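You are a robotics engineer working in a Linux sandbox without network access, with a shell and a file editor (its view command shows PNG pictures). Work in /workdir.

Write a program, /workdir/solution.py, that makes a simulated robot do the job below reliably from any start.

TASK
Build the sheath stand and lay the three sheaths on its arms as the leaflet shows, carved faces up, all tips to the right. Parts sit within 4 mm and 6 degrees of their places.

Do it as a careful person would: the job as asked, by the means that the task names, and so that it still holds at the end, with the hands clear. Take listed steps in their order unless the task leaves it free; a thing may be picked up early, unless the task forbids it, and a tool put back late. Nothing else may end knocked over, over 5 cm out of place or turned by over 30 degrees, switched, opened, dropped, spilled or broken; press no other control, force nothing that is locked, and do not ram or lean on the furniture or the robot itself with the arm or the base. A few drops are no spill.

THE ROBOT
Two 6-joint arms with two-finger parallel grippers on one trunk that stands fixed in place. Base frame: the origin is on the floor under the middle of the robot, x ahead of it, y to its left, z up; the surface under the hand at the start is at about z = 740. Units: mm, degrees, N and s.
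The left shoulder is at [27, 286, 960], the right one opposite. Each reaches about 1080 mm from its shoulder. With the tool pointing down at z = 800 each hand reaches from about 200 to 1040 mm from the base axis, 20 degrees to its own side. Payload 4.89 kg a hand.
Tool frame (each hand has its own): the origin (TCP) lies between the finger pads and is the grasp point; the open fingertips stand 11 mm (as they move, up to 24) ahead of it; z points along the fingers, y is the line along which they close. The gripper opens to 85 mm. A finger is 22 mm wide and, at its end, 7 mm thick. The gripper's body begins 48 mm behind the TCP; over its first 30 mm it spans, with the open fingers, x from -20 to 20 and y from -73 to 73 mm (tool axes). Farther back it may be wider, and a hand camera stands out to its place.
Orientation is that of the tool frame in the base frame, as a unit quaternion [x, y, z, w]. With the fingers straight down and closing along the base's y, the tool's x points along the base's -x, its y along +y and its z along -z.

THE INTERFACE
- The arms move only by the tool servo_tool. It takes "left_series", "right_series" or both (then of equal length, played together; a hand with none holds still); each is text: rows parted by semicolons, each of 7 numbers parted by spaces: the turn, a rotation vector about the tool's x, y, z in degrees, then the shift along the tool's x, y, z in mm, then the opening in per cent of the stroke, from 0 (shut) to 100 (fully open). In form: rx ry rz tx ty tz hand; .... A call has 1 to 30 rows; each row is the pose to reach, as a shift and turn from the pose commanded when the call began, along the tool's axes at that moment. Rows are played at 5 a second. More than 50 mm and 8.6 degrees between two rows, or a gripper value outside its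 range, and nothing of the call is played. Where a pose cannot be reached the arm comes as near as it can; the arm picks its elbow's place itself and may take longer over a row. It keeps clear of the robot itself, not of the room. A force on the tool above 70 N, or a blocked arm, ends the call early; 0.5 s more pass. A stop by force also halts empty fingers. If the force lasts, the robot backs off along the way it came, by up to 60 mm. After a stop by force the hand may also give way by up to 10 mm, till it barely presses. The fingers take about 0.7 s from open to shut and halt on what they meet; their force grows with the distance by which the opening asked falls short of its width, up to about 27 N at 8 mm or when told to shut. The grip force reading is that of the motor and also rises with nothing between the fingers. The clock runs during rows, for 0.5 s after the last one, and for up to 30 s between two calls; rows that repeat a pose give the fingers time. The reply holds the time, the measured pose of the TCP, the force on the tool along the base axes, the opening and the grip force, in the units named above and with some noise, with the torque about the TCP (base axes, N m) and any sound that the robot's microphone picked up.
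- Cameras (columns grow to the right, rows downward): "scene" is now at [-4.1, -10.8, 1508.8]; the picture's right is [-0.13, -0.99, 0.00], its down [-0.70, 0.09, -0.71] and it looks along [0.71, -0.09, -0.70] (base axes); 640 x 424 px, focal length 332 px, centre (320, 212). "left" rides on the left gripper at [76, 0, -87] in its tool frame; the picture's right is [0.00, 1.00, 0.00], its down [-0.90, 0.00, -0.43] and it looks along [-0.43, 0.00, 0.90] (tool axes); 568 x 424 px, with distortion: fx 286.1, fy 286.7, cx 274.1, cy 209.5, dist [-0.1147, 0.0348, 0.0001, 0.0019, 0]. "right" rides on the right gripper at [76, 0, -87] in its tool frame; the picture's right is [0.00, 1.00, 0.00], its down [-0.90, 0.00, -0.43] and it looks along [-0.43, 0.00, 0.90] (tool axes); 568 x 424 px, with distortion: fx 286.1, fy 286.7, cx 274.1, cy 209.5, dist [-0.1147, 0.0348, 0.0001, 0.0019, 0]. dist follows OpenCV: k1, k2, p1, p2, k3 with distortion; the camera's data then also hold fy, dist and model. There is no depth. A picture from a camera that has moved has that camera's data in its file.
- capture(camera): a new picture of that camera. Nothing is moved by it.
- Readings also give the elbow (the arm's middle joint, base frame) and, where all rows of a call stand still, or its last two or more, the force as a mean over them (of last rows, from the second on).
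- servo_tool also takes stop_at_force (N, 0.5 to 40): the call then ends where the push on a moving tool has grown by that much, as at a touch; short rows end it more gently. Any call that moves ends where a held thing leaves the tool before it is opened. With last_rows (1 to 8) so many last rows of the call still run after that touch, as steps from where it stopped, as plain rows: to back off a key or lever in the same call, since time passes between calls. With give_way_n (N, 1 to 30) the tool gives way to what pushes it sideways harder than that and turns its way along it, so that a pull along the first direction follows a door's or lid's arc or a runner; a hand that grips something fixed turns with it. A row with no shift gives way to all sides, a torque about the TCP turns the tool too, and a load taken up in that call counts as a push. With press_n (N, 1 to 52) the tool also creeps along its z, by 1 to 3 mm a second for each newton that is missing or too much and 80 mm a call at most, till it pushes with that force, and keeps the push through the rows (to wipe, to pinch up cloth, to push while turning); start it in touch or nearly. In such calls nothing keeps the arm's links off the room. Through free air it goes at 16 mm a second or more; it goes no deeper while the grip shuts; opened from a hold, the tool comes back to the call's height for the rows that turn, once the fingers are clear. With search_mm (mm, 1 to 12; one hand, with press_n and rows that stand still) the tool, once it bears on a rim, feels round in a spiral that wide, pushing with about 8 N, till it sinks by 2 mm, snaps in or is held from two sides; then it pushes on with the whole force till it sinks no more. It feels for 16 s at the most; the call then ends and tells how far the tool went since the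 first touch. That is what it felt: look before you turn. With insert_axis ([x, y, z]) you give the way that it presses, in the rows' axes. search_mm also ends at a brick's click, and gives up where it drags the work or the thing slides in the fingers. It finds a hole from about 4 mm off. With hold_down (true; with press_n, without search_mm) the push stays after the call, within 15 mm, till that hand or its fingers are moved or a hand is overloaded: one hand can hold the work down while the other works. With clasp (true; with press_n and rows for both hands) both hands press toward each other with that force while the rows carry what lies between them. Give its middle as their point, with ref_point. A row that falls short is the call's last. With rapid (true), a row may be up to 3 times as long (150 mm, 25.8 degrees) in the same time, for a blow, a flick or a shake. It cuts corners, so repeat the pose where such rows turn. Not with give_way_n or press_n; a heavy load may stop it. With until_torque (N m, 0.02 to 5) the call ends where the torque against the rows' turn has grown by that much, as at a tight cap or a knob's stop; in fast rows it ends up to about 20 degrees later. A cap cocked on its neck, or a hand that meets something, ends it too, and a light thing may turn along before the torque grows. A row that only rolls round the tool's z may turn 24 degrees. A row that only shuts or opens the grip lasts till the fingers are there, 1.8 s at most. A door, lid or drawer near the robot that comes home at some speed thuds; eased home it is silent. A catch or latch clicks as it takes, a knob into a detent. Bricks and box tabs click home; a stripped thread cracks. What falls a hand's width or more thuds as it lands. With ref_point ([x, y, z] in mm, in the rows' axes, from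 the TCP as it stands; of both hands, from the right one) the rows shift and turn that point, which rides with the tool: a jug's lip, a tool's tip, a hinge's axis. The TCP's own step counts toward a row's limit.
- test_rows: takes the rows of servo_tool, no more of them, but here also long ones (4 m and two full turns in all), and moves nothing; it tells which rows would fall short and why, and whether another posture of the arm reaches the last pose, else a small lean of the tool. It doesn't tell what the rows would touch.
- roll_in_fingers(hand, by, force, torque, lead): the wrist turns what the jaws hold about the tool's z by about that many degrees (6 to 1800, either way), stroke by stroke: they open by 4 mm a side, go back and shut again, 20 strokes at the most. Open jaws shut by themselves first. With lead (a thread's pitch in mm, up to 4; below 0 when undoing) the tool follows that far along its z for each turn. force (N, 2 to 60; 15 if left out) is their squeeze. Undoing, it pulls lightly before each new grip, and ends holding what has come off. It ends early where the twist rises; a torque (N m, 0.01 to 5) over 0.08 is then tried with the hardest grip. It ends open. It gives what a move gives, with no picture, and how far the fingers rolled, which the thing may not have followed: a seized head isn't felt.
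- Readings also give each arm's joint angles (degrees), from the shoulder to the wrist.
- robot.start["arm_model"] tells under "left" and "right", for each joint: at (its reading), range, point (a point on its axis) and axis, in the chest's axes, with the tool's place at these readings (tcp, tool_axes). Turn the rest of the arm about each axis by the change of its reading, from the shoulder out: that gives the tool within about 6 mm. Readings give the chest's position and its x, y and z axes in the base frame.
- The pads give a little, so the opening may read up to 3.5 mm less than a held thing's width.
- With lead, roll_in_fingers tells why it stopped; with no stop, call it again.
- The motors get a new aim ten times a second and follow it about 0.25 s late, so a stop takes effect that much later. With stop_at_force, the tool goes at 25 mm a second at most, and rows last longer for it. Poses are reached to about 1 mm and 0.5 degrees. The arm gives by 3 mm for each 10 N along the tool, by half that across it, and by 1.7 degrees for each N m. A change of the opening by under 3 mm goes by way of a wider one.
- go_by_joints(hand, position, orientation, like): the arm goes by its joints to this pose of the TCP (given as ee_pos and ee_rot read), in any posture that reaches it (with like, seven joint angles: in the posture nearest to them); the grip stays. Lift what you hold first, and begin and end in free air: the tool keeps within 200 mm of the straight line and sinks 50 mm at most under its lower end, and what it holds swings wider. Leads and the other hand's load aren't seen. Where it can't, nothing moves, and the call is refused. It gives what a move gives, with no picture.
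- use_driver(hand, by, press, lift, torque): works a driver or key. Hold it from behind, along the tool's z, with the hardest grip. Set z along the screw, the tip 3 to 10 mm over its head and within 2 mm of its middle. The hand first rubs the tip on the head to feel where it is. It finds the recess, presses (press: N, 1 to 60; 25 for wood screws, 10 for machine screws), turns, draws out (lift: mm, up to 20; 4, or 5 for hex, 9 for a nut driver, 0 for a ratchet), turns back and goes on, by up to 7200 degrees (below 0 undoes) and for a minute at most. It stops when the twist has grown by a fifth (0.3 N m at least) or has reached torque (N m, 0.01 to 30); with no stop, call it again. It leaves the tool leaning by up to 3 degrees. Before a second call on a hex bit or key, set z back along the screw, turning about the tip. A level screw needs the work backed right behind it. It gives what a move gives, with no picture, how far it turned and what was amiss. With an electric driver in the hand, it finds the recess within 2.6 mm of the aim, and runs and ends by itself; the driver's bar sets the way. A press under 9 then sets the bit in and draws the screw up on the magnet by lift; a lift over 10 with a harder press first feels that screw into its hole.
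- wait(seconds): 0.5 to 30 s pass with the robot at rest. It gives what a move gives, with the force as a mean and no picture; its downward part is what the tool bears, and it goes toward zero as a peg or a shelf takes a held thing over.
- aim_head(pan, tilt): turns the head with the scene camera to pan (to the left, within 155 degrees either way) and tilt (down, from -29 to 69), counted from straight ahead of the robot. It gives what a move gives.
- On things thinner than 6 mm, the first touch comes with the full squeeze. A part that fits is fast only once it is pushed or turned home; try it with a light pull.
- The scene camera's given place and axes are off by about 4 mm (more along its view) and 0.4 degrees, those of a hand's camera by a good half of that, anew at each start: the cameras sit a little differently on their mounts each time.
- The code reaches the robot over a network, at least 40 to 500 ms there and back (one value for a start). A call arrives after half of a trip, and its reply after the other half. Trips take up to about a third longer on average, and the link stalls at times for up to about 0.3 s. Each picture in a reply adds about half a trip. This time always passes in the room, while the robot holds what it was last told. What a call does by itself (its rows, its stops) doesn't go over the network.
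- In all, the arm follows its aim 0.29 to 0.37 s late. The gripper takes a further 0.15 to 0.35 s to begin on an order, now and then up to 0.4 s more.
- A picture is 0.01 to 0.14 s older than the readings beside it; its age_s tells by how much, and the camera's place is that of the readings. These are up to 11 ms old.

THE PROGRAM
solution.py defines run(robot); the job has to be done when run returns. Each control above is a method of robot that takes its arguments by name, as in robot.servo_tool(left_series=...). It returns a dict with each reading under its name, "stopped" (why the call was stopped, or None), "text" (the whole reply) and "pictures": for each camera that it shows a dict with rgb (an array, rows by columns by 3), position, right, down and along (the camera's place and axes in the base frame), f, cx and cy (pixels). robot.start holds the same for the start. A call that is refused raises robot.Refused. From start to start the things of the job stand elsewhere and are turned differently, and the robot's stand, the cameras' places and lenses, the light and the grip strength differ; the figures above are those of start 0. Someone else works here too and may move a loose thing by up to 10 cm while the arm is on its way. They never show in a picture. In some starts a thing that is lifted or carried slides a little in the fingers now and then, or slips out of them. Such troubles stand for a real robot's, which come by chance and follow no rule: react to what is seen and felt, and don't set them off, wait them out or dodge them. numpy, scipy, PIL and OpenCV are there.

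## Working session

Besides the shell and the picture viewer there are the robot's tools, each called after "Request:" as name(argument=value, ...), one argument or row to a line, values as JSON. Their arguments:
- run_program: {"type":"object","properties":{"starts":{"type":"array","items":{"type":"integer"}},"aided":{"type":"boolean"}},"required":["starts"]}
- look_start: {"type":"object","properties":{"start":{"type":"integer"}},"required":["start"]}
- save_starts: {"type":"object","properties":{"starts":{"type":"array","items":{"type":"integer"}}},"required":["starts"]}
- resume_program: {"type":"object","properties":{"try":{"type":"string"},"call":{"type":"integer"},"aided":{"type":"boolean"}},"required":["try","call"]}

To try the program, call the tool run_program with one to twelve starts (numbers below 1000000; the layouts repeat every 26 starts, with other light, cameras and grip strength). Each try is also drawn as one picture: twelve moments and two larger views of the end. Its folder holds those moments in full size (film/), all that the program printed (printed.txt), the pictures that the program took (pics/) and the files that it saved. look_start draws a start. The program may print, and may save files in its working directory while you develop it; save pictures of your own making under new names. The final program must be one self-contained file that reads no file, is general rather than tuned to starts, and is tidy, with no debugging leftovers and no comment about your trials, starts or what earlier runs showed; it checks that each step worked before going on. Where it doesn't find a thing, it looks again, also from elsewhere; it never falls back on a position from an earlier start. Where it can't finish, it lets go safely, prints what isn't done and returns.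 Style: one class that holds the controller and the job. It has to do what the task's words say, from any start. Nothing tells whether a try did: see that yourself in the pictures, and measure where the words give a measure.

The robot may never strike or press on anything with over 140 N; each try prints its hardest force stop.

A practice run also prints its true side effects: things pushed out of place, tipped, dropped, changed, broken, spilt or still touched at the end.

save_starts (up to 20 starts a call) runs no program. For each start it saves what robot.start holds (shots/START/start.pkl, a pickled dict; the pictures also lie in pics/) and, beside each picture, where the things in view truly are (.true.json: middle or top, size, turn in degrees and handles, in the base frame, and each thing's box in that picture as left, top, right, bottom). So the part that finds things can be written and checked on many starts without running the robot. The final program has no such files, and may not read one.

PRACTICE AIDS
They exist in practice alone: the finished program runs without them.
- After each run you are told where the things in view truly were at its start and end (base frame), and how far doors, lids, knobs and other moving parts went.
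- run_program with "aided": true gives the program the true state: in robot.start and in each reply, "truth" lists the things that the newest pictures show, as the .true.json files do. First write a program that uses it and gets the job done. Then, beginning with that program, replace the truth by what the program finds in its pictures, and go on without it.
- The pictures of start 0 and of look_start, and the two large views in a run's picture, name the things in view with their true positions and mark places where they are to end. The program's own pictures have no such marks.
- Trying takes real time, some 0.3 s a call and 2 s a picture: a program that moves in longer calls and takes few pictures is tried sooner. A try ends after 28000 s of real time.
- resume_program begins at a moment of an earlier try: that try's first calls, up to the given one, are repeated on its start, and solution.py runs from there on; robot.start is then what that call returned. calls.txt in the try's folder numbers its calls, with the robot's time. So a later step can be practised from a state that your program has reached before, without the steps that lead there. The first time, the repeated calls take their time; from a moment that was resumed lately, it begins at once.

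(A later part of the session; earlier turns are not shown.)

```bash
cd /workdir; cat src/00_head.py src/10_geom.py src/20_shapes.py
```

```text
from contextlib import suppress
from functools import lru_cache
from itertools import chain, islice, product
from types import SimpleNamespace as Record

import cv2
import numpy as np
from scipy import ndimage
from scipy.linalg import block_diag
from scipy.sparse.csgraph import dijkstra
from scipy.spatial.transform import Rotation

HANDS = ("left", "right")
OTHER = {"left": "right", "right": "left"}
TABLE = 740.0


# ---------------------------------------------------------------- poses and boxes

EX, EY, EZ = np.eye(3)


def unit(v):
    v = np.asarray(v, float)
    return v / np.maximum(np.linalg.norm(v, axis=-1, keepdims=True), 1e-9)


def pose(shift=(0, 0, 0), turn=(0, 0, 0)):
    """4x4 pose from a shift and a rotation vector in degrees (or a 3x3 matrix)."""
    T = np.eye(4)
    turn = np.asarray(turn, float)
    T[:3, :3] = turn if turn.ndim == 2 else cv2.Rodrigues(np.radians(turn))[0]
    T[:3, 3] = shift
    return T


def inverse(T):
    return np.linalg.inv(T)


def turn_of(T):
    """Rotation vector of a pose, in degrees."""
    return Rotation.from_matrix(T[..., :3, :3]).as_rotvec(degrees=True)


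def apart(A, B):
    """Distance and angle between two poses."""
    D = inverse(A) @ B
    return np.linalg.norm(D[..., :3, 3], axis=-1), np.linalg.norm(turn_of(D), axis=-1)


def shifted(T, shift):
    """The pose moved along the base axes."""
    T = T.copy()
    T[..., :3, 3] += shift
    return T


def between(A, B, share):
    """The pose that lies the given share of the way from A to B."""
    R = A[:3, :3] @ pose(turn=turn_of(inverse(A) @ B) * share)[:3, :3]
    return pose(A[:3, 3] + (B[:3, 3] - A[:3, 3]) * share, R)


def facing(z, y, at=(0, 0, 0)):
    """Pose with the given z axis and a y axis as near as can be to the given one."""
    z = unit(z)
    y = unit(y - z * np.dot(y, z))
    return pose(at, np.column_stack([np.cross(y, z), y, z]))


def heading(degrees):
    return np.array([np.cos(np.radians(degrees)), np.sin(np.radians(degrees)), 0.0])


TURNS = np.array([pose(turn=R) for R in Rotation.random(500, 0).as_matrix()])


def carry(T, points):
    return points @ T[:3, :3].T + T[:3, 3]


def box(x, y, z, T=np.eye(4)):
    """A box from its ranges, as a 3x5 array: axes, middle, half sizes."""
    span = np.array([x, y, z], float)
    return np.column_stack([T[:3, :3], carry(T, span.mean(1)), np.abs(span[:, 1] - span[:, 0]) / 2])


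def bar(a, b, half_x, half_thick):
    """A box from a to b, which lie in a plane of constant x."""
    a, b = np.asarray(a, float), np.asarray(b, float)
    T = facing(b - a, np.cross(b - a, EX), a)
    return box((-half_x, half_x), (-half_thick, half_thick), (0, np.linalg.norm(b - a)), T)


def drum(radius, z, T=np.eye(4)):
    """Three boxes that together are close to a cylinder about z."""
    return [box((-radius, radius), (-.55 * radius, .55 * radius), z, T @ pose(turn=EZ * a))
            for a in (0, 60, 120)]


def placed(T, boxes):
    """Boxes (k, 3, 5) carried by one pose, or by each of several: (..., k, 3, 5)."""
    out = T[..., None, :3, :3] @ boxes
    out[..., 3] += T[..., None, :3, 3]
    out[..., 4] = boxes[..., 4]
    return out


def corners_of(boxes):
    signs = np.array(list(product((-1, 1), repeat=3)))
    return boxes[:, None, :, 3] + (signs * boxes[:, None, :, 4]) @ boxes[:, :, :3].transpose(0, 2, 1)


def separation(a, b):
    """Gap between the boxes of each pair along their best separating axis; below 0 if they overlap."""
    ax, bx = a[:, :, :3].transpose(0, 2, 1), b[:, :, :3].transpose(0, 2, 1)
    crossed = np.cross(ax[:, :, None], bx[:, None]).reshape(-1, 9, 3)
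    length = np.linalg.norm(crossed, axis=2, keepdims=True)
    axes = np.concatenate([ax, bx, np.where(length > 1e-3, crossed / (length + 1e-12), ax[:, :1])], 1)
    extent = np.abs(axes @ a[:, :, :3]) @ a[:, :, 4:] + np.abs(axes @ b[:, :, :3]) @ b[:, :, 4:]
    return (np.abs(axes @ (a[:, :, 3:4] - b[:, :, 3:4])) - extent)[..., 0].max(1)


def gaps(movers, fixed, limit=30.0):
    """Least gap, up to the limit, between each set of boxes (n, k, 3, 5) and the fixed boxes."""
    result = np.full(len(movers), float(limit))
    if not len(fixed) or not len(movers):
        return result
    flat = movers.reshape(-1, 3, 5)
    extents = [(np.abs(b[:, :, :3]) @ b[:, :, 4:])[..., 0] for b in (flat, fixed)]
    near = np.ones((len(flat), len(fixed)), bool)
    for k in range(3):
        near &= (np.abs(flat[:, k, 3, None] - fixed[:, k, 3])
                 < extents[0][:, k, None] + extents[1][:, k] + limit)
    i, j = np.nonzero(near)
    for s in range(0, len(i), 20000):
        ii, jj = i[s:s + 20000], j[s:s + 20000]
        np.minimum.at(result, ii // movers.shape[1], separation(flat[ii], fixed[jj]))
    return result


def hidden(points, eye, boxes, grow=0.0):
    """Which points have a box between themselves and the eye."""
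    if not len(boxes) or not len(points):
        return np.zeros(len(points), bool)
    axes, half = boxes[:, :, :3], np.maximum(boxes[:, None, :, 4] + grow, 0.1)
    start = (eye - boxes[:, None, :, 3]) @ axes
    ray = (points - eye) @ axes
    ray = np.where(np.abs(ray) < 1e-9, 1e-9, ray)
    one, two = (-half - start) / ray, (half - start) / ray
    enter, leave = np.minimum(one, two).max(2), np.maximum(one, two).min(2)
    return ((enter < leave) & (enter < 1) & (enter > 0)).any(0)


# ---------------------------------------------------------------- the kit

SMOOTH, RIDGE, GROOVE = 0, 1, 2
POST_X, POST_Y = 75.0, 28.0         # the mortises on the base: x to the right, y to the back
DOWEL_Y = -12.0                     # on an upright, from its middle
HOLES_Z = (-47.0, 8.0, 63.0)
BANDS = (-.862, -.34, .164, .762)   # on a sheath, in half lengths from its middle
ARCS = ((-.64, 16.5), (-.5, -16.5), (-.17, 16.5), (0, -16.5), (.345, 16.5), (.5, -16.5))
ROUNDING = .28                      # how far a square edge is eased off on each face


def loft(rings, crease=50.0):
    """Edges of a solid made of polygons stacked along their normal: (from, to, normal, normal, kind)."""
    rings = np.asarray(rings, float)
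    axis = unit(rings[-1].mean(0) - rings[0].mean(0))
    if np.cross(rings[0], np.roll(rings[0], -1, 0)).sum(0) @ axis < 0:
        rings = rings[:, ::-1]
    ahead = np.roll(rings, -1, 1)
    sides = unit(np.cross(ahead[1:] - rings[:-1], rings[1:] - ahead[:-1]))
    cap = np.broadcast_to(axis, sides[:1].shape)
    faces = np.concatenate([-cap, sides, cap])
    found = []
    for a, b, n, m in chain(
            zip(*(v.reshape(-1, 3) for v in (rings, ahead, faces[:-1], faces[1:]))),
            zip(*(v.reshape(-1, 3) for v in (rings[:-1], rings[1:], sides, np.roll(sides, 1, 1))))):
        sharp = n @ m < np.cos(np.radians(crease))
        found.append((a, b, n, m, SMOOTH if not sharp else RIDGE if np.cross(n, m) @ (b - a) < 0 else GROOVE))
    return found


def prism(outline, axis, half):
    """Edges of a polygon, given in the other two axes, drawn out along an axis."""
    return loft([np.insert(np.array(outline, float), axis, side, axis=1) for side in (-half, half)], 25)


def lathe(profile, at=(0, 0, 0), sides=16):
    """Edges of a round solid about z, from (radius, z) pairs."""
    return loft([[heading(360 * k / sides) * r + EZ * z + at for k in range(sides)] for r, z in profile], 70)


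def rim(middle, u, v):
    """Edges round a rectangular hole with half sides u and v, in a face that looks along u x v."""
    middle, u, v = (np.asarray(w, float) for w in (middle, u, v))
    corners = [middle + u + v, middle - u + v, middle - u - v, middle + u - v]
    normal = unit(np.cross(u, v))
    return [(corners[k - 1], corners[k], normal, normal, RIDGE) for k in range(4)]


def shape(stuff, edges, boxes, step, rests, pinches, core=None, balance=(0, 0, 0), folds=1):
    """A part's model.

    rests: the part's axes that can point up when it lies on the table.
    pinches: (closing axis, width, points between the fingers).
    core: boxes inside the part, where its boxes stand out beyond its edges.
    folds: in how many ways it can be turned about its z and stay the same.
    """
    rows = []
    for a, b, n, m, sharpness in edges:
        length = np.linalg.norm(b - a)
        count = max(1, int(round(length / step)))
        start = a - (n + m) * ROUNDING * (sharpness == RIDGE and abs(n @ m) < .5)
        rows += [[*(start + (b - a) * (k + .5) / count), *unit(b - a), *n, *m, sharpness, length / count / step]
                 for k in range(count)]
    rows, boxes = np.array(rows), np.array(boxes)
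    corners = corners_of(boxes).reshape(-1, 3)
    return Record(stuff=stuff, points=rows[:, :3], along=rows[:, 3:6], normals=(rows[:, 6:9], rows[:, 9:12]),
                  sharpness=rows[:, 12], share=np.minimum(rows[:, 13], 1), boxes=boxes, corners=corners,
                  core=boxes if core is None else np.array(core), half=np.abs(corners).max(0),
                  rests=rests, pinches=pinches, balance=np.array(balance, float),
                  twins=np.array([pose(turn=EZ * 360 * k / folds) for k in range(folds)]))


def base_shape():
    edges = prism([(-125, -70), (125, -70), (125, 70), (-125, 70)], 2, 14)
    for x in (-POST_X, POST_X):
        edges += rim((x, POST_Y, 14), EX * 10.4, EY * 20.4)
    boxes = [box((-125, 125), (-70, 7.6), (-14, 14)), box((-125, 125), (48.4, 70), (-14, 14)),
             box((-125, 125), (7.6, 48.4), (-14, -6))]
    boxes += [box(x, (7.6, 48.4), (-6, 14)) for x in ((-125, -85.4), (-64.6, 64.6), (85.4, 125))]
    points = [(x, POST_Y, z) for x in (-105.2, 105.2) for z in (10, 12.5)]
    return shape("oak", edges, boxes, 5, [EZ], [(EX, 39.6, points)], core=[box((-125, 125), (-70, 70), (-14, 14))],
                 balance=(0, POST_Y, 0))


def upright_shape():
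    edges = prism([(-20, -112), (20, -112), (20, -93), (27, -93), (27, 101.6), (20.4, 101.6), (20.4, 88.6),
                   (7.8, 88.6), (7.8, 101.6), (-27, 101.6), (-27, -93), (-20, -93)], 0, 10)
    edges += lathe([(4, 101.6), (4, 111), (2.5, 113)], EY * DOWEL_Y, 12)
    for z in HOLES_Z:
        edges += rim((0, -27, z), EX * 5.3, EZ * 6.5)
    boxes = [box((-10, 10), (-20, 20), (-113, -93)), box((-10, 10), (-27, 27), (-93, 88.6)),
             box((-10, 10), (-27, 7.6), (88.6, 101.6)), box((-10, 10), (20.4, 27), (88.6, 101.6)),
             box((-3, 3), (DOWEL_Y - 3, DOWEL_Y + 3), (101.6, 113))]
    points = [(0, 0, z) for z in range(-60, 61, 15)]
    return shape("oak", edges, boxes, 3, [EX, -EX, EY, -EY], [(EY, 54, points), (EX, 20, points)])


def rail_shape():
    side = [(110, 13), (110, -13), (85.7, -13), (85.7, 0), (64.3, 0), (64.3, -13)]
    edges = prism(side + [(-x, z) for x, z in side[::-1]], 1, 6)
    boxes = [box((-110, 110), (-6, 6), (0, 13))]
    boxes += [box(x, (-6, 6), (-13, 0)) for x in ((-110, -85.7), (-64.3, 64.3), (85.7, 110))]
    points = [(x, 0, 0) for x in range(-45, 46, 15)]
    return shape("oak", edges, boxes, 3, [EZ, -EZ, EY], [(EY, 12, points), (EZ, 26, points)], folds=2)


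def arm_shape():
    edges = prism([(42.7, -11.5), (42.7, .3), (-32.3, .3), (-37.2, 11.2), (-42.7, 11.2), (-42.7, -5),
                   (-36.3, -11.5)], 0, 5)
    boxes = [box((-5, 5), (-36.3, 42.7), (-11.5, .3)), box((-5, 5), (-42.7, -36.3), (-5, 11.2))]
    points = [(0, y, -5.6) for y in (-20, -10, 0, 15, 30)]
    return shape("rosewood", edges, boxes, 2, [EZ, EX, -EX], [(EX, 10, points), (EZ, 12, points)],
                 balance=(0, -3, -5))


def finial_shape():
    edges = lathe([(11, -14.5), (10.9, -6.6), (8.5, -1.5), (10.8, 3.6), (10.7, 7.4), (7.4, 12), (1, 14.5)],
                  sides=24)
    pinches = [(EY, 22, [(0, 0, 0)]), (EZ, 29, [(4, 0, 0)])]
    pinches += [(np.roll(heading(slant), 1), 31, [(0, 0, 0)]) for slant in (30, 60)]
    return shape("brass", edges, drum(11, (-14.5, 14)), 2, [EZ, EX], pinches, core=[box((-5, 5), (-5, 5), (-14, 12))],
                 folds=12)


def sheath_shape(stuff, half):
    """A sheath with its tip toward +x and its carved face toward +z."""
    sections = np.array([(-half, 21.7, 9.7), (half - 34.5, 14.5, 9.3), (half - 17, 10.8, 9), (half, 3.4, 4.7)])

    def breadth(x):
        return np.interp(x, sections[:, 0], sections[:, 1])

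    rings = [[(x, sy * (w - c * (1 - np.cos(a))), sz * (t - c * (1 - np.sin(a))))
              for sy, sz in ((1, 1), (-1, 1), (-1, -1), (1, -1)) for a in np.radians([0, 45, 90][::sy * sz])]
             for x, w, t in sections for c in [min(3.5, w / 4)]]
    edges = loft(rings, 60)
    for band, side, out in product(BANDS, (-5, 5), (1, -1)):
        x = half * band + side
        edges += [(*np.array([(x, s * (breadth(x) - 4), 9.8 * out) for s in (-1, 1)]), EZ * out, EZ * out, RIDGE),
                  (*np.array([(x, (breadth(x) + .2) * out, z) for z in (-6, 6)]), EY * out, EY * out, RIDGE)]
    cuts = np.r_[np.linspace(-half, half - 34.5, 6), half - 17, half]
    boxes = [box(x, (-breadth(np.mean(x)), breadth(np.mean(x))), (-10, 10)) for x in zip(cuts, cuts[1:])]
    pinches = [(EY, 2 * breadth(x - 8), [(x, 0, 0)]) for x in range(-42, 19, 10)]
    pinches += [(EZ, 19, [(x, 0, 0) for x in range(-50, 51, 10)])]
    return shape(stuff, edges, boxes, 4, [EZ, -EZ], pinches, core=[box((-half, half - 30), (-12, 12), (-7, 7))],
                 balance=(-12, 0, 0))


KIT = {"base": base_shape(), "upright": upright_shape(), "rail": rail_shape(), "arm": arm_shape(),
       "finial": finial_shape(), "dark sheath": sheath_shape("rosewood", 145),
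       "red sheath": sheath_shape("red", 132.5), "pale sheath": sheath_shape("pale", 120)}
```

```bash
cd /workdir; cat src/25_robot.py src/30_vision.py
```

```text
# ---------------------------------------------------------------- the robot's body

SHOULDER = np.array([60.0, 420.0, 960.0])       # of the left arm; the right one is its mirror image
UPPER_ARM, FOREARM, WRIST_SIDE, WRIST, TOOL = 425.0, 392.0, 134.0, 100.0, 242.0
JOINT_LOW = np.array([-80, -40, 17, 5, 14, -171])
JOINT_HIGH = np.array([80, 105, 150, 265, 145, 171])
MIRROR = {"left": np.eye(4), "right": np.diag([1.0, -1, 1, 1])}
STROKE = 85.0
CAMERA = facing((-.431, 0, .9024), np.array([-.9024, 0, -.431]), (76, 0, -87))


def fingertip(width):
    """How far the fingertips stand ahead of the TCP at this opening."""
    return np.sqrt(57.15 ** 2 - (width / 2 - 4.9) ** 2) - 32.6


def gripper(width):
    """Boxes round a hand at an opening, in the tool's frame; the four of the fingers come first."""
    half, tip = width / 2, fingertip(width)
    fingers, links = [], []
    for s in (1, -1):
        knee = (0, s * (57 + half * .2), -58 - half * .45)
        fingers += [box((-11, 11), (s * half, s * (half + 7)), (tip - 38, tip)),
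                    box((-9, 9), (s * half, s * (half + 12)), (tip - 38, tip - 4))]
        links += [box((-14, 14), (s * (half + 1), s * (half + 28)), (tip - 51, tip - 38)),
                  bar((0, s * (half + 8), tip - 40), (0, s * 12.7, -77), 20, 7),
                  bar((0, s * (half + 24), tip - 43), knee, 14, 8), bar(knee, (0, s * 30, -82), 14, 8)]
    body = [box((-20, 20), (-24, 24), (-80, -47)), box((-20, 20), (-43, 43), (-95, -66)),
            box((-61, -30), (-19, 19), (-113, -76)), box((-22, 22), (-14, 14), (-24, 3), CAMERA),
            box((30, 70), (-12, 12), (-122, -98))]
    return np.array(fingers + links + body + drum(39, (-190, -84)) + drum(43, (-298, -190)))


GRIPPERS = np.array([gripper(width) for width in np.arange(STROKE + 1)])


def hands_at(tools, widths):
    """Boxes (..., k, 3, 5) round a hand at each of the poses and openings."""
    return placed(tools, GRIPPERS[np.clip(np.round(widths), 0, STROKE).astype(int)])


def joints(hand, T):
    """Joint angles (..., 6) for tool poses, with the elbow up; the elbow's is 0 where a pose is too far."""
    T = MIRROR[hand] @ T @ MIRROR[hand]
    z = T[..., :3, 2]
    wrist = T[..., :3, 3] - TOOL * z - SHOULDER
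    away = np.maximum(np.hypot(wrist[..., 0], wrist[..., 1]), WRIST_SIDE)
    pan = np.arctan2(wrist[..., 1], wrist[..., 0]) + np.arcsin(WRIST_SIDE / away)
    c, s = np.cos(pan), np.sin(pan)
    swing = np.arccos(np.clip(z[..., 0] * s - z[..., 1] * c, -1, 1))
    pitch = np.arctan2(-z[..., 0] * c - z[..., 1] * s, -z[..., 2])
    out = wrist[..., 0] * c + wrist[..., 1] * s - WRIST * np.cos(pitch)
    up = wrist[..., 2] + WRIST * np.sin(pitch)
    elbow = np.arccos(np.clip((out ** 2 + up ** 2 - UPPER_ARM ** 2 - FOREARM ** 2) / (2 * UPPER_ARM * FOREARM), -1, 1))
    lift = np.arctan2(out, up) - np.arctan2(FOREARM * np.sin(elbow), UPPER_ARM + FOREARM * np.cos(elbow))
    axis = np.stack([c * np.cos(pitch), s * np.cos(pitch), -np.sin(pitch)], -1)
    roll = np.arctan2((axis * T[..., :3, 1]).sum(-1), -(axis * T[..., :3, 0]).sum(-1))
    return np.degrees(np.stack([-pan, lift, elbow, lift + elbow - pitch, swing, -roll], -1))


def leeway(q):
    """Degrees that the tightest joint has left; below 0 where the pose is out of reach."""
    return np.minimum(q - JOINT_LOW, JOINT_HIGH - q).min(-1)


def posture(hand, q):
    """Tool poses (n, 4, 4) and boxes round the arm's links (n, 5, 3, 5) for joint angles (n, 6)."""
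    pan, lift, elbow, bend, swing, roll = np.radians(q).T[:, :, None]
    out, side = np.cos(pan) * EX - np.sin(pan) * EY, np.sin(pan) * EX + np.cos(pan) * EY
    upper, lower, axis = (np.sin(a) * out + np.cos(a) * EZ
                          for a in (lift, lift + elbow, lift + elbow - bend + np.pi / 2))
    at_elbow = SHOULDER + UPPER_ARM * upper
    at_wrist = at_elbow + FOREARM * lower
    z = np.sin(swing) * np.cross(side, axis) - np.cos(swing) * side
    x = -np.cos(roll) * axis + np.sin(roll) * np.cross(z, axis)
    T = np.tile(np.eye(4), (len(q), 1, 1))
    T[:, :3] = np.stack([x, np.cross(z, x), z, at_wrist - WRIST_SIDE * side + WRIST * axis + TOOL * z], -1)
    links = [(upper, SHOULDER + UPPER_ARM / 2 * upper - 138 * side, (55, 55, UPPER_ARM / 2)),
             (lower, at_elbow - 72 * side, (58, 130, 58)),
             (lower, at_elbow + FOREARM / 2 * lower - 7 * side, (42, 42, FOREARM / 2)),
             (axis, at_wrist - 20 * side, (41, 75, 41)), (axis, at_wrist - WRIST_SIDE * side, (41, 41, 54))]
    boxes = np.stack([np.stack([np.cross(side, along), side, along, middle, np.broadcast_to(half, middle.shape)], -1)
                      for along, middle, half in links], 1)
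    return MIRROR[hand] @ T @ MIRROR[hand], placed(MIRROR[hand], boxes)


def limbs(hand, tools, widths):
    """Boxes (n, k, 3, 5) round an arm and its hand at each tool pose; the last eleven are the bulky ones."""
    return np.hstack([hands_at(tools, widths), posture(hand, joints(hand, tools))[1]])


# ---------------------------------------------------------------- pictures

# Hues as (log red/green, log green/blue), counted from the table's own: the two ends of each one's range.
HUES = {"table": ((0, 0), (.01, .01)), "oak": ((.13, .13), (.22, .27)), "rosewood": ((.12, -.055), (.21, -.03)),
        "red": ((.38, .02), (.65, .08)), "pale": ((.02, .115), (.05, .17)), "brass": ((-.02, .3), (.25, 1.2)),
        "grey": ((-.13, -.11), (-.3, -.35))}
FAR = 560.0                         # what is farther from a camera is too small to judge
SEEK = (9, 7, 5, 4, 3, 2)           # how far, in pixels, each round of a fit looks for an edge
COLOUR_AXES = np.array([[.5, .6, .4], [1.8, -1.8, 0], [.5, .9, -1.4]], np.float32)


def hues_of(rgb):
    """For each pixel: log red/green, log green/blue and log brightness."""
    r, g, b = cv2.split(np.log(cv2.GaussianBlur(rgb.astype(np.float32), (0, 0), .7) + 4))
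    return np.dstack([r - g, g - b, g])


def commonest(hues, start, radii):
    """The densest hue near a first guess, with its brightness."""
    for radius in radii:
        near = np.linalg.norm(hues[:, :2] - start[:2], axis=1) < radius
        if near.sum() > 300:
            start = np.median(hues[near], axis=0)
    return start


def materials(hues, table):
    """For each material, a picture of how likely each pixel is to show it."""
    light = hues[..., 2] - table[2]
    u, v = hues[..., 0] - table[0] + .06 * light, hues[..., 1] - table[1] + .04 * light
    spread = .028 + .9 * np.exp(-hues[..., 2])
    odds = {}
    for name, (a, b) in HUES.items():
        du, dv = b[0] - a[0], b[1] - a[1]
        share = np.clip(((u - a[0]) * du + (v - a[1]) * dv) / (du * du + dv * dv), 0, 1)
        miss = np.hypot(u - a[0] - share * du, v - a[1] - share * dv) / spread
        odds[name] = (1 + miss * miss / 6) ** -4 * (.3 if name == "brass" else 1)
    odds["pale"] = odds["pale"] / (1 + np.exp(-(light + .25) * 8))
    total = sum(odds.values()) + 1e-3
    shares = {name: (p / total).astype(np.float32) for name, p in odds.items()}
    shares["paper"] = (shares["grey"] * (light > .1)).astype(np.float32)
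    return shares


def project(view, local):
    """Pixel places of points given in the camera's frame."""
    depth = np.maximum(local[..., 2], 1.0)
    x, y = local[..., 0] / depth, local[..., 1] / depth
    k1, k2, p1, p2, k3 = view.dist
    r = np.minimum(x * x + y * y, 3.0)
    gain = 1 + r * (k1 + r * (k2 + r * k3))
    return np.stack([(x * gain + 2 * p1 * x * y + p2 * (r + 2 * x * x)) * view.fx + view.cx,
                     (y * gain + 2 * p2 * x * y + p1 * (r + 2 * y * y)) * view.fy + view.cy], -1)


def within(view, pixels, margin=3):
    rows, columns = view.rgb.shape[:2]
    return ((pixels > margin) & (pixels < np.array([columns, rows]) - 1 - margin)).all(-1)


def sample(image, pixels):
    """The image's values at an (n, m) array of pixel places."""
    pixels = pixels.astype(np.float32)
    return cv2.remap(image, pixels[..., 0], pixels[..., 1], cv2.INTER_LINEAR, borderMode=cv2.BORDER_REPLICATE)


def edges_seen(model, T, eye, screens):
    """Indices of the edge points that show from the eye when the part stands at T, and how much would unscreened."""
    local = carry(inverse(T), eye)
    sight = unit(local - model.points)
    one, two = ((n * sight).sum(1) for n in model.normals)
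    most, least = np.maximum(one, two), np.minimum(one, two)
    outline = (most > 0) & (least <= 0)
    shown = np.select([model.sharpness == SMOOTH, model.sharpness == RIDGE],
                      [outline, outline & (most > .1) | (least > .15)], least > .15)
    index = np.nonzero(shown & (np.abs((model.along * sight).sum(1)) < .95))[0]
    index = index[~hidden(model.points[index], local, model.core, -0.4)]
    return index[~hidden(carry(T, model.points[index]), eye, screens, 0.5)], model.share[index].sum()


def edge_lines(view, model, T, index):
    """For edge points of a part at T in the camera's frame: where they show, how far each can be trusted,
    and how it moves across its edge with the part's and the camera's pose."""
    local = carry(T, model.points[index])
    pixels = project(view, local)
    along = unit(project(view, local + model.along[index] @ T[:3, :3].T) - pixels)
    normals = np.stack([-along[:, 1], along[:, 0]], 1)
    pull = ((project(view, local + np.eye(3)[:, None] * .1) - pixels) * normals).sum(2).T * 10
    own = pull @ T[:3, :3]
    inside = within(view, pixels) & (local[:, 2] > 30) & (local[:, 2] < FAR)
    return Record(pixels=pixels, normals=normals, share=model.share[index] * inside,
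                  blur=np.hypot(1, .5 * view.fx / np.maximum(local[:, 2], 30)),
                  by_part=np.hstack([own, np.radians(np.cross(model.points[index], own))]),
                  by_camera=-np.hstack([pull, np.radians(np.cross(local, pull))]))


def nearest_edges(view, pixels, normals, reach):
    """Offset along each normal to the likeliest edge in the picture, and how clear that edge is."""
    steps = np.arange(-reach - 1.5, reach + 1.75, 0.5)
    line = pixels[:, None] + normals[:, None] * steps[:, None]
    side = np.stack([normals[:, 1], -normals[:, 0]], 1)[:, None]
    profile = sum(sample(view.soft, line + side * k) for k in (-1, 0, 1)) / 3
    slope = np.linalg.norm(profile[:, 4:] - profile[:, :-4], axis=2)
    level = profile[..., :1].mean(1) + 30
    steps, before, here, after = steps[3:-3], slope[:, :-2], slope[:, 1:-1], slope[:, 2:]
    clear = np.where((here >= before) & (here > after), 1 - np.exp(-(here / level / 0.09) ** 2), 0)
    best = (clear * (here / level) ** .3 * np.exp(-(steps / reach) ** 2)).argmax(1)
    pick = np.arange(len(best)), best
    bend = np.minimum(before[pick] - 2 * here[pick] + after[pick], -1e-6)
    return steps[best] + np.clip((before[pick] - after[pick]) / bend / 4, -.3, .3), clear[pick]


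def outline_mask(view, boxes):
    """Picture mask of what the boxes cover."""
    mask = np.zeros(view.rgb.shape[:2], np.uint8)
    if len(boxes):
        for local in carry(inverse(view.T), corners_of(boxes)):
            if local[:, 2].min() > 8:
                hull = cv2.convexHull(np.round(project(view, local) * 4).astype(np.int32))
                cv2.fillConvexPoly(mask, hull, 1, shift=2)
    return mask


def in_sight(view, pixels, screens, margin=3):
    """Which pixel places are in the picture, and clear of the robot and the screens."""
    blind = cv2.dilate(outline_mask(view, np.concatenate([screens, view.body])), np.ones((margin, margin), np.uint8))
    return within(view, pixels, margin) & (sample(blind, pixels) == 0)


def plan_view(views, stuff, grid, screens):
    """How surely each point of a level grid shows the material (-1 to 1; 0 where no picture sees it)."""
    total, weights = np.zeros(grid.shape[:2]), np.zeros(grid.shape[:2])
    for view in views:
        local = carry(inverse(view.T), grid)
        pixels = project(view, local)
        seen = in_sight(view, pixels, screens) & (local[..., 2] > 30)
        weight = seen * ((view.T[2, 3] - grid[0, 0, 2]) / np.linalg.norm(local, axis=-1)) ** 4
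        total += weight * (2 * sample(view.stuff[stuff], pixels) - 1)
        weights += weight
    return (total / (weights + .01)).astype(np.float32)


def matches(evidence, cell, half, count):
    """The best places for a rectangle on a plan view: (score, row, column, heading)."""
    reach = int(np.hypot(*half) / cell) + 7
    i, j = np.mgrid[-reach:reach + 1, -reach:reach + 1] * cell
    best, turns = np.full(evidence.shape, -9.0), np.zeros(evidence.shape)
    for turn in np.arange(0, 180, 5) if half[0] > 1.5 * half[1] else [0]:
        c, s, _ = heading(turn)
        beyond = np.maximum(np.abs(i * c + j * s) - half[0], np.abs(j * c - i * s) - half[1])
        inner, outer = beyond < 0, (beyond > 4) & (beyond < 11)
        kernel = (inner / inner.sum() - .5 * outer / outer.sum()).astype(np.float32)
        score = cv2.filter2D(evidence, -1, kernel, borderType=cv2.BORDER_CONSTANT) / 1.5
        turns[score > best] = turn
        best = np.maximum(best, score)
    found = []
    for _ in range(count):
        row, column = np.unravel_index(best.argmax(), best.shape)
        found.append((best[row, column], row, column, turns[row, column]))
        across, along = np.mgrid[:best.shape[0], :best.shape[1]]
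        c, s, _ = heading(turns[row, column])
        i, j = (across - row) * cell, (along - column) * cell
        best[(np.abs(i * c + j * s) < half[0]) & (np.abs(j * c - i * s) < half[1] + 8)] = -9
    return found


def lying(model, up, at, turn, level=TABLE):
    """Pose of a part that rests with one of its axes up and its longest level axis at a heading."""
    long = np.eye(3)[np.argmax(model.half * (np.abs(up) < .5))]
    T = facing(EZ, heading(turn)) @ inverse(facing(up, long))
    T[:3, 3] = at[0], at[1], level - (model.corners @ up).min()
    return T


def firmness(shifts, turns):
    """Weights for a fit, from how far each shift (mm) and turn (degrees) may well be off."""
    return np.diag(1 / np.concatenate([np.broadcast_to(shifts, 3), np.broadcast_to(turns, 3)]) ** 2.0)


def firmness_about(axis, along, across, about, tilt):
    """The same, for a thing that can go wrong in one way along an axis and in another across it."""
    one = np.outer(axis, axis)
    weights = np.zeros((6, 6))
    weights[:3, :3] = one / along ** 2 + (np.eye(3) - one) / across ** 2
    weights[3:, 3:] = one / about ** 2 + (np.eye(3) - one) / tilt ** 2
    return weights


def resting(T):
    """Fit weights for a part that lies on the table."""
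    return firmness_about(T[2, :3], .03, 30, 20, .03)


def fit(guesses, views, reaches, mount_weights=np.eye(12) * 1e7):
    """Moves each guess (model, T, firm, screens, hand) till its edges lie on those in the pictures.

    A guess with a hand has its T in that tool's frame. Each guess gets a score from 0 to 1, and the
    share of it that the best view shows. The mounts of the hand cameras are fitted too, as far as
    their weights allow; their corrections and new weights are returned.
    """
    mounts = {hand: np.eye(4) for hand in HANDS}
    firsts = np.array([*mounts.values()] + [guess.T for guess in guesses])
    for round_, reach in enumerate((*reaches, reaches[-1])):
        backs = inverse(np.array([*mounts.values()] + [guess.T for guess in guesses])) @ firsts
        normal = block_diag(mount_weights, *(guess.firm for guess in guesses))
        pull = normal @ np.hstack([backs[:, :3, 3], turn_of(backs)]).ravel()
        for k, guess in enumerate(guesses):
            agreeing, seen, guess.sight = 0.0, 3.0, 0.0
            if round_ % 3 == 0:
                guess.shown = {}
            for n, view in enumerate(views):
                eye = view.T @ mounts[view.hand]
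                T = view.tools[guess.hand] @ guess.T if guess.hand else guess.T
                if n not in guess.shown:
                    guess.shown[n] = edges_seen(guess.model, T, eye[:3, 3], np.concatenate([guess.screens, view.body]))
                index, whole = guess.shown[n]
                if len(index) < 4:
                    continue
                rows = edge_lines(view, guess.model, inverse(eye) @ T, index)
                offset, clear = nearest_edges(view, rows.pixels, rows.normals, reach)
                weight = clear * rows.share / rows.blur ** 2 / (1 + (offset * 3.5 / reach) ** 2) ** 2
                change = np.hstack([rows.by_camera, rows.by_part])
                slots = np.r_[np.arange(6) + 6 * HANDS.index(view.hand), np.arange(6) + 12 + 6 * k]
                normal[np.ix_(slots, slots)] += change.T @ (change * weight[:, None])
                pull[slots] += change.T @ (weight * offset)
                beside = rows.pixels[:, None] + rows.normals[:, None] * [[-1.5], [1.5]]
                own_stuff = sample(view.stuff[guess.model.stuff], beside).max(1)
                agreeing += rows.share @ (clear * np.exp(-(offset / rows.blur / 1.1) ** 2) * (.5 + .5 * own_stuff))
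                seen += rows.share.sum()
                guess.sight = max(guess.sight, rows.share.sum() / whole)
            guess.score = agreeing / seen
        if round_ < len(reaches):
            steps = [pose(step[:3], step[3:]) for step in np.linalg.solve(normal, pull).reshape(-1, 6)]
            mounts = {hand: mounts[hand] @ step for hand, step in zip(HANDS, steps)}
            for guess, step in zip(guesses, steps[2:]):
                guess.T = guess.T @ step
    return mounts, inverse(inverse(normal)[:12, :12])


def refit(guess, views, *rings):
    """The guess fitted close to where it is, unless it fits clearly better farther off.

    Each ring holds further poses to start from; it is tried only while the fit is poor.
    """
    rings = ([guess.T], *rings)
    fit([guess], views, (3, 3, 2, 2))
    for starts, enough in zip(rings, (1, .6, .48)):
        if guess.score < enough:
            rivals = [Record(**{**vars(guess), "T": T}) for T in starts]
            for k in range(0, len(rivals), 50):
                fit(rivals[k:k + 50], views, SEEK)
            best = max(rivals, key=lambda rival: rival.score)
            guess = best if best.score > guess.score + .06 else guess
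    return guess


def around(T, mm, axes):
    """The pose shifted both ways along some of its own axes."""
    return [T @ pose(axis * shift) for axis in axes for shift in (-mm, mm)]


def carved(view, model, T, screens):
    """Whether the face toward +z of a sheath at T shows its carved arcs; None if too little of it is seen."""
    half = model.half[0]
    grid = level_grid((20 - half, .7 * half), (-12, 12.1), .5, 9.7)
    x, y = grid[..., 0], grid[..., 1]
    pixels = project(view, carry(inverse(view.T) @ T, grid))
    grey = cv2.GaussianBlur(np.log(sample(view.rgb, pixels).sum(2) + 30.0), (0, 0), 1.6)
    marks = np.abs(cv2.Sobel(grey, -1, 0, 2))
    wood = in_sight(view, pixels, screens, 9) & (np.min([np.abs(x - half * band) for band in BANDS], 0) > 10)
    off = np.min([np.abs(np.hypot(x - half * along, y - across) - 15.2) for along, across in ARCS], 0)
    arcs, plain = marks[wood & (off < 1.5) & (np.abs(y) > 3)], marks[wood & (off > 3.5)]
    return arcs.mean() > 2.1 * plain.mean() if min(len(arcs), len(plain)) > 400 else None


def weights_from(view, eye, model, T, screens):
    """The fit weights that a picture from the eye's pose would give for a part at T."""
    rows = edge_lines(view, model, inverse(eye) @ T, edges_seen(model, T, eye[:3, 3], screens)[0])
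    return rows.by_part.T @ (rows.by_part * (rows.share / rows.blur ** 2 / 2)[:, None])


def doubt(weights, point):
    """How far a point of a part may well be off, in mm, under these fit weights."""
    change = np.hstack([np.eye(3), np.radians(np.cross(np.eye(3), point)).T])
    return np.sqrt(np.trace(change @ inverse(weights) @ change.T))


def make_view(picture, hand, mount, table, tools, body):
    """A picture made ready for fitting; its table hue is found anew, starting from the given one."""
    axes = Rotation.from_matrix(np.column_stack([picture[k] for k in ("right", "down", "along")])).as_matrix()
    view = Record(hand=hand, rgb=picture["rgb"], T=pose(picture["position"], axes) @ mount, tools=tools, body=body,
                  fx=picture["f"], fy=picture.get("fy", picture["f"]), cx=picture["cx"], cy=picture["cy"],
                  dist=picture.get("dist", np.zeros(5)))
    view.soft = cv2.GaussianBlur(view.rgb.astype(np.float32), (0, 0), .6) @ COLOUR_AXES.T
    hues = hues_of(view.rgb)
    local = carry(inverse(view.T), level_grid((680, 1060), (-540, 540), 5.0))
    pixels = project(view, local)
    on_table = sample(hues, pixels)[within(view, pixels) & (local[..., 2] > 30)]
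    view.table = (commonest(on_table, np.median(on_table, axis=0), (.1, .06, .04, .03)) if table is None
                  else commonest(on_table, table, (.04, .03)))
    view.stuff = materials(hues, view.table)
    return view


def level_grid(x, y, cell, level=TABLE):
    return np.stack(np.meshgrid(np.arange(*x, cell), np.arange(*y, cell), [level], indexing="ij"), -1)[:, :, 0]


def find_leaflet(views):
    """Pose of the middle of the leaflet's lower edge, with x leading away behind it, or None."""
    grid = level_grid((850, 1300), (-600, 600), 3.0)
    paper = cv2.blur(plan_view(views, "paper", grid, np.zeros((0, 3, 5))), (5, 3)) > 0
    rows = paper.argmax(0)
    edge = grid[rows, np.arange(len(rows))][paper.any(0)]
    best, found = 40, None
    for turn in np.arange(-30, 31, .5):
        away = edge @ heading(turn)
        on_line = np.abs(away - away[:, None]) < 3
        if len(edge) and on_line.sum(1).max() > best:
            points = edge[on_line[on_line.sum(1).argmax()]]
            best, found = len(points), pose(np.percentile(points, (2, 98), axis=0).mean(0), EZ * turn)
    return found


def find_lying(model, views, screens, wanted, rests, region, level=TABLE):
    """Guesses for parts of one kind that lie flat on a level, the best first; screens hide what is known."""
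    guesses, cell = [], 2.0 if model.half.max() < 50 else 3.0
    for axis in dict.fromkeys(np.abs(up).argmax() for up in rests):
        grid = level_grid(*region, cell, level + 1.2 * model.half[axis])
        half = np.sort(np.delete(model.half, axis))[::-1]
        for score, row, column, turn in matches(plan_view(views, model.stuff, grid, screens), cell, half, wanted + 2):
            if score < .2:
                break
            at = grid[row, column]
            turns = turn + np.arange(0, 360, 180 if half[0] > 1.5 * half[1] or axis == 2 else 30)
            ways = [lying(model, up, at + heading(way) * slide, way, level) for up in rests if up[axis] for way in turns
                    for slide in ((0,) if half[0] < 115 else (-9, 0, 9))]
            ways = [Record(model=model, T=T, firm=resting(T), screens=screens, hand=None) for T in ways]
            fit(ways, sorted(views, key=lambda view: -sight_of(view, at))[:3], SEEK)
            guesses += ways
    chosen = []
    for guess in sorted(guesses, key=lambda guess: -guess.score):
        taken = [placed(other.T, model.boxes) for other in chosen] + [screens]
        if guess.sight > .3 and gaps(placed(guess.T, model.boxes)[None], np.concatenate(taken))[0] > -3:
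            chosen.append(guess)
    return chosen[:wanted]


def best_lying(guess, view):
    """A lying part's pose in a close view: as guessed, unless it fits clearly better shifted or on another side."""
    model, (x, y), reach = guess.model, guess.T[:2, 3], guess.model.half.max() + 40
    others = find_lying(model, [view], guess.screens, 1, model.rests, ((x - reach, x + reach), (y - reach, y + reach)))
    starts = []
    for T in [guess.T] + [other.T for other in others if apart(other.T, guess.T)[1] > 20]:
        along = T[:3, model.half.argmax()] * (1, 1, 0)
        starts += [shifted(T, along * a + np.cross(EZ, along) * b) for a in range(-12, 13, 6) for b in (-2, 2)]
    rivals = [Record(**{**vars(guess), "T": T, "firm": resting(T)}) for T in starts]
    fit([guess, *rivals], [view], SEEK)
    best = max(rivals, key=lambda rival: rival.score)
    return best.T if best.score > max(guess.score + .1, SURE) else guess.T


def unexplained(views, stuff, middle, screens, alike):
    """The largest lumps of a material round a place that the known things of that material do not explain."""
    cell = 4.0
    grid = np.stack(np.meshgrid(*(np.arange(-240, 241, cell),) * 2, np.arange(3, 270, cell), indexing="ij"), -1)
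    grid = (grid + (*middle[:2], TABLE)).reshape(len(grid), -1, 3)
    votes = []
    for view in views:
        pixels = project(view, carry(inverse(view.T), grid))
        votes.append(in_sight(view, pixels, alike, 5) * np.where(sample(view.stuff[stuff], pixels) > .35, 1, -1))
    lump = (np.array(votes) > 0).sum(0) > 1
    votes = np.array([vote[lump] * ~hidden(grid[lump], view.T[:3, 3], screens, 1) for vote, view in zip(votes, views)])
    lump[lump] = (votes.sum(0) > 1) & (votes.min(0) >= 0)
    labels = ndimage.label(ndimage.binary_dilation(lump.reshape(len(grid), len(grid), -1), iterations=3))[0]
    labels = labels.reshape(lump.shape)[lump]
    sizes = np.bincount(labels, minlength=1)
    return [grid[lump][labels == label] for label in np.argsort(-sizes)[:3] if sizes[label] > 12]


def find_fallen(model, views, screens, lump):
    """The best guess, if any, for a part that may lie in any way, on or against other things, round a lump of points."""
    middle, long = lump.mean(0), np.eye(3)[model.half.argmax()]
    axis = np.linalg.eigh(np.cov(lump.T))[1][:, -1]
    ends = np.percentile((lump - middle) @ axis, (1, 99))
    spare = abs(model.half.max() - (ends[1] - ends[0]) / 2)
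    turns = TURNS[:40] if model.half.max() < 20 else [
        facing(axis * end, EZ + EX / 99) @ pose(turn=EZ * roll) @ inverse(facing(long, np.roll(long, 1)))
        for end in (1, -1) for roll in range(0, 360, 45)]
    starts = [shifted(T, middle + axis * (ends.mean() + shift)) @ pose((long - 1) * model.balance)
              for T in turns for shift in np.linspace(-spare, spare, 2 + int(spare / 7))]
    for _ in range(2):
        guesses = [Record(model=model, T=T, firm=firmness(10, 20), screens=screens, hand=None) for T in starts]
        for k in range(0, len(guesses), 50):
            fit(guesses[k:k + 50], views, (9, 9, *SEEK))
        boxes = placed(np.array([guess.T for guess in guesses]), model.boxes)
        possible = (gaps(boxes, screens) > -4) & (lowest(boxes) > TABLE - 4)
        best = sorted((guess for guess, fits in zip(guesses, possible) if fits and guess.sight > .3),
                      key=lambda guess: -guess.score)[:2]
        starts = [T @ pose(turn=long * roll) for guess in best for T in [guess.T, *around(guess.T, 7, np.eye(3))]
                  for roll in (0, -20, 20, 180)] or starts[:1]
    return best[:1]


def sight_of(view, point):
    """How well a view shows a point: 0 if not at all, more from nearer and nearer the picture's middle."""
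    local = carry(inverse(view.T), point)
    shown = within(view, project(view, local), 15) and not hidden(point[None], view.T[:3, 3], view.body)[0]
    return shown * max(local[2], 0) ** 2 / np.linalg.norm(local) ** 3
```

```bash
cd /workdir; cat src/35_grips.py
```

```text
# ---------------------------------------------------------------- grips and paths

DEPTH = 12.0                        # how far the fingertips reach past the point that they pinch
PLAY = 12.0                         # how much wider than a part the fingers open
STANDOFF = 60.0                     # how far behind its grip a hand stops to look
LIFT = np.array([(0, 0, 20), (0, 0, 45)])


def backed(tools, distance):
    """Tool poses moved back along their own z."""
    return shifted(tools, -tools[..., :3, 2] * np.asarray(distance)[..., None])


def lowest(boxes):
    return (boxes[..., 2, 3] - (np.abs(boxes[..., 2, :3]) * boxes[..., 4]).sum(-1)).min(-1)


def subset(grips, index):
    return Record(tools=grips.tools[index], widths=grips.widths[index], costs=grips.costs[index])


@lru_cache(maxsize=None)
def grips_of(name):
    """Every way to pinch a part: the tool's poses in its frame, the widths, and how poor each grip is."""
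    model, found = KIT[name], []
    for axis, width, points in model.pinches:
        slanted = axis.max() < 1
        for point, side, turn in product(points, (1, -1), range(0, 360, 10)):
            z = pose(turn=axis * turn)[:3, :3] @ (EX if slanted else np.roll(axis, 1))
            found.append((facing(z, axis * side, point + z * (DEPTH - fingertip(width))), width,
                          (np.linalg.norm(point - model.balance) / 40) ** 2 + 8 * slanted))
    grips = Record(**{key: np.array(column) for key, column in zip(("tools", "widths", "costs"), zip(*found))})
    opened, shut = hands_at(grips.tools, grips.widths + PLAY), hands_at(grips.tools, grips.widths)
    grips = subset(grips, (gaps(opened, model.boxes, 3) > 2) & (gaps(shut[:, 4:], model.boxes, 3) > 0))
    count = len(model.twins) if len(model.twins) > 2 else 1
    return Record(tools=(model.twins[:count, None] @ grips.tools).reshape(-1, 4, 4),
                  widths=np.tile(grips.widths, count), costs=np.tile(grips.costs, count))


def grips_from_above(name, T):
    """The grips on a part at T that come from above, drawn back till the fingertips clear the table or the base."""
    grips = grips_of(name)
    tools, levels = T @ grips.tools, TABLE + np.array([[0], [2 * KIT["base"].half[2]]])
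    steep, tips = -tools[:, 2, 2], lowest(hands_at(tools, grips.widths)[:, :4])
    back = np.maximum(levels + 1.5 - tips, 0) / np.maximum(steep, .01)
    usable = (back < DEPTH + 2) & (steep > [[.6], [.25]])
    grips, back = subset(grips, np.nonzero(usable)[1]), back[usable]
    grips.tools, grips.costs = backed(grips.tools, back), grips.costs * 4 + (back / 9) ** 2
    return grips


def way_out(part, fixed):
    """Shifts by which a lying part comes free: straight up, or else low, out from under what is above it."""
    def squeeze(way):
        shifts = np.concatenate([np.linspace(a, b, 4) for a, b in zip([0 * EZ, *way], way)])
        room = gaps(placed(np.array([shifted(part.T, shift) for shift in shifts]), part.model.boxes), fixed, 4)
        return max(room[0] - room.min(), 2)

    turns = sorted(range(0, 360, 30), key=lambda turn: abs(turn - 180))
    return min([LIFT] + [np.outer((0, 35, 70, 70), heading(turn)) + np.outer((4, 4, 4, 45), EZ) for turn in turns],
               key=squeeze)


def pokes(spots):
    """Tool poses, turned and tilted in many ways, that have the lower edge of the shut fingertips at one of the spots."""
    tools = np.array([pose(turn=EZ * turn) @ pose(turn=EY * tilt) @ facing(-EZ, EY)
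                      @ pose((-11 * np.sign(tilt), 0, -fingertip(0)))
                      for turn in range(0, 360, 20) for tilt in range(-68, 69, 15)])
    return np.concatenate([shifted(tools, spot) for spot in spots])


def spots_behind(part, move):
    """Places for a fingertip that is to push a lying part along."""
    points, back = carry(part.T, part.model.points), -unit(move)
    middle = carry(part.T, part.model.balance)
    reach = ((points - middle) @ back)[np.abs((points - middle) @ np.cross(EZ, back)) < 11].max()
    return [(*(middle + back * (reach + gap))[:2], points[:, 2].min() + 2) for gap in (17, 30)]


def spots_on(part):
    """Places along the top of a lying part for a fingertip that is to draw it along."""
    points, long = carry(part.T, part.model.points), part.T[:3, part.model.half.argmax()] * part.model.half.max()
    return [(*spot[:2], points[np.hypot(*(points - spot).T[:2]) < 30, 2].max())
            for spot in part.T[:3, 3] + np.outer((0, -.4, .4, -.8, .8), long)]


def room_at(hand, tools, widths, fixed, limit=20.0):
    """Gap between an arm and the fixed boxes or the table at each tool pose, less a margin for its bulky parts."""
    q = joints(hand, tools)
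    hands, links = hands_at(tools, widths), posture(hand, q)[1]
    return np.min([gaps(hands[:, :4], fixed, limit), gaps(hands[:, 4:], fixed, limit + 2) - 2,
                   gaps(links, fixed, limit + 8) - 8, lowest(np.hstack([hands[:, 4:], links])) - TABLE - 5,
                   np.where((leeway(q) > 0) & (lowest(hands[:, :4]) > TABLE), limit, -99)], axis=0)


def strain(hand, tools, widths, way, fixed, costs, enough=40, least=1.0):
    """The costs plus a charge for each tight place; infinite where there is less than the least room.

    At each pose the hand has to come or go along its fingers while they are open, and along the
    shifts of the way while they are shut. Only the most promising poses are examined.
    """
    ends = [tools, backed(tools, STANDOFF), shifted(tools, way[-1])]
    slack = np.min([leeway(joints(hand, end)) for end in ends], axis=0)
    costs = np.where(slack > 1 + least, costs + 8 / np.maximum(slack, 1), np.inf)
    order = np.argsort(costs)[:np.isfinite(costs).sum()]
    result = np.full(len(costs), np.inf)
    for start in range(0, min(len(order), 6000), 150):
        index, gap = order[start:start + 150], 20.0
        for shift, back, extra in ([(0, b, PLAY) for b in (0, 20, 40, STANDOFF)] + [(s, 0, 0) for s in (0, *way)]):
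            if len(index):
                poses = backed(shifted(tools[index], shift), back)
                gap = np.minimum(gap, room_at(hand, poses, widths[index] + extra, fixed))
                index, gap = index[gap > least], gap[gap > least]
        result[index] = costs[index] + 10 / (gap + 1)
        if np.isfinite(result).sum() >= enough:
            break
    return result


def crowding(grips, grip, width):
    """The grips' costs, with a charge for coming near the other hand, which has a grip on the same part."""
    other = np.concatenate([hands_at(backed(grip, back), width + extra)
                            for back, extra in ((0, 0), (0, PLAY), (30, PLAY), (STANDOFF, PLAY))])
    gap = np.min([gaps(hands_at(backed(grips.tools, back), grips.widths + PLAY), other, 40)
                  for back in (0, STANDOFF)], axis=0)
    return np.where(gap > 12, grips.costs + 40 / np.maximum(gap, 1), np.inf)


def effort(a, b):
    """Rough seconds that an arm needs between two sets of joint angles."""
    return np.linalg.norm((a - b) * (1.6, 1.6, 1.2, 1, 1, .8), axis=-1) / 40


def sweep(hand, a, b, mm, degrees):
    """Tool poses from one set of joint angles to another, in steps no longer than those given."""
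    probe = posture(hand, np.linspace(a, b, 13))[0]
    far, turn = apart(probe[:-1], probe[1:])
    count = max(int(np.ceil(12 * max(far.max() / mm, turn.max() / degrees))), 1)
    return posture(hand, np.linspace(a, b, count + 1))[0]


def straight(A, B, mm=40.0, degrees=7.5):
    """Tool poses along the straight line from A to B, without A."""
    far, turn = apart(A, B)
    count = max(int(np.ceil(max(far / mm, turn / degrees))), 1)
    return [between(A, B, (k + 1) / count) for k in range(count)]


def slides(T, moves, count):
    """Poses (n, count, 4, 4) of a part that slides from T by each move (x, y, turn); the shift is done early."""
    shares = np.linspace(0, 1, count)
    turns = Rotation.from_rotvec(np.outer(moves[:, 2, None] * shares, EZ), degrees=True).as_matrix()
    poses = np.tile(T, (len(moves), count, 1, 1))
    poses[..., :3, :3] = turns.reshape(-1, count, 3, 3) @ T[:3, :3]
    poses[..., :2, 3] += moves[:, None, :2] * np.minimum(2.5 * shares, 1)[:, None]
    return poses


def grazes(ways, fixed):
    """Which ways, each a row of boxes, come near the fixed boxes, and nearer than they begin."""
    return gaps(ways, fixed, 20) < gaps(ways[:, :1], fixed, 20) - 2


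def route(hand, start, goal, width, fixed, margin, load=(), front=0, lane=0):
    """Tool poses of a free way from start to goal for a hand, or None.

    Its load, boxes in the tool's frame, is kept over the table, which begins at x = front. As far as
    can be it goes low and along x = lane, where a fall does least harm.
    """
    def room(tools):
        gap = room_at(hand, tools, width, fixed)
        if len(load):
            loads = placed(tools, load)
            gap = np.min([gap, gaps(loads, fixed, 20), lowest(loads) - TABLE, loads[..., 0, 3].mean(1) - front], axis=0)
        return np.minimum(gap, np.maximum(lowest(hands_at(tools, width)[:, :4]) - TABLE - 15, 1))

    def free(a, b):
        tools = sweep(hand, a, b, 12, 4)
        ways = [np.add(*apart(end, tools)) for end in (start, goal)]
        needed = np.minimum(margin, np.min([gap - 1 + way / 8 for gap, way in zip(end_gaps, ways)], axis=0))
        return (room(tools) >= needed).all()

    end_gaps = np.minimum(room(np.array([start, goal])), 10)
    side, halfway = MIRROR[hand][1, 1], between(start, goal, .5)
    stops = [start, goal]
    stops += [shifted(backed(end, back), shift) for end in (start, goal) for back in (0, 70)
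              for shift in ((0, 0, 0), (0, 0, 50), (0, 0, 130), (0, 0, 240), (-70, 0, 40), (-30, 120 * side, 90))]
    if margin < 15:
        stops += [shifted(end, heading(turn) * 80) for end in (start, goal) for turn in range(0, 360, 45)]
        stops += [backed(end, back) for end in (start, goal) for back in (35, 130)]
    stops += [shifted(halfway, (x, 0, z)) for x in (0, -90) for z in (80, 200)]
    stops += [pose((x, y * side, 1080), end[:3, :3])
              for x, y in product((600, 710), (150, 400)) for end in (start, goal, PARKED[hand])]
    for turned, end, height in product((start, halfway, goal), (start, goal), (45, 90)) if len(load) else ():
        boxes, y = placed(turned, load), placed(end, load)[:, 1, 3].mean()
        floor = lowest(np.concatenate([boxes, hands_at(turned, width)]))
        stops.append(shifted(turned, np.subtract((lane, y, TABLE + height), (*boxes[:, :2, 3].mean(0), floor))))
    q = joints(hand, np.array(stops))
    q = q[(leeway(q) > 1) & (room(np.array(stops)) > min(margin, 5)) | (np.arange(len(q)) < 2)]
    lengths, known = effort(q[:, None], q) + .3, set()
    if len(load):
        loads = placed(posture(hand, np.linspace(q[:, None], q[None], 7)[1::2].reshape(-1, 6))[0], load)
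        peril = np.abs(lowest(loads) - TABLE) / 100 * (1 + ((loads[..., 0, 3].mean(1) - lane) / 100) ** 2)
        lengths *= 1 + peril.reshape(3, len(q), len(q)).mean(0)
    for _ in range(900):
        before = dijkstra(lengths, indices=1, return_predecessors=True)[1]
        if before[0] < 0:
            return None
        path = [0]
        while path[-1] != 1:
            path.append(before[path[-1]])
        for i, j in zip(path, path[1:]):
            if (i, j) not in known and not free(q[i], q[j]):
                lengths[i, j] = lengths[j, i] = np.inf
                break
            known.add((i, j))
        else:
            return [T for i, j in zip(path, path[1:]) for T in sweep(hand, q[i], q[j], 42, 7.6)[1:]]
    return None


def camera_at(place, turn=0.0, pitch=0.0):
    """Tool pose that has its camera at the place, turned about the vertical and pitched forward from straight down."""
    T = pose(turn=EZ * turn) @ pose(turn=-EY * pitch) @ facing(-EZ, EY)
    return shifted(T, place - carry(T, CAMERA[:3, 3]))


PARKED = {hand: MIRROR[hand] @ camera_at((480, 380, 1160), 0, 5) @ MIRROR[hand] for hand in HANDS}
```

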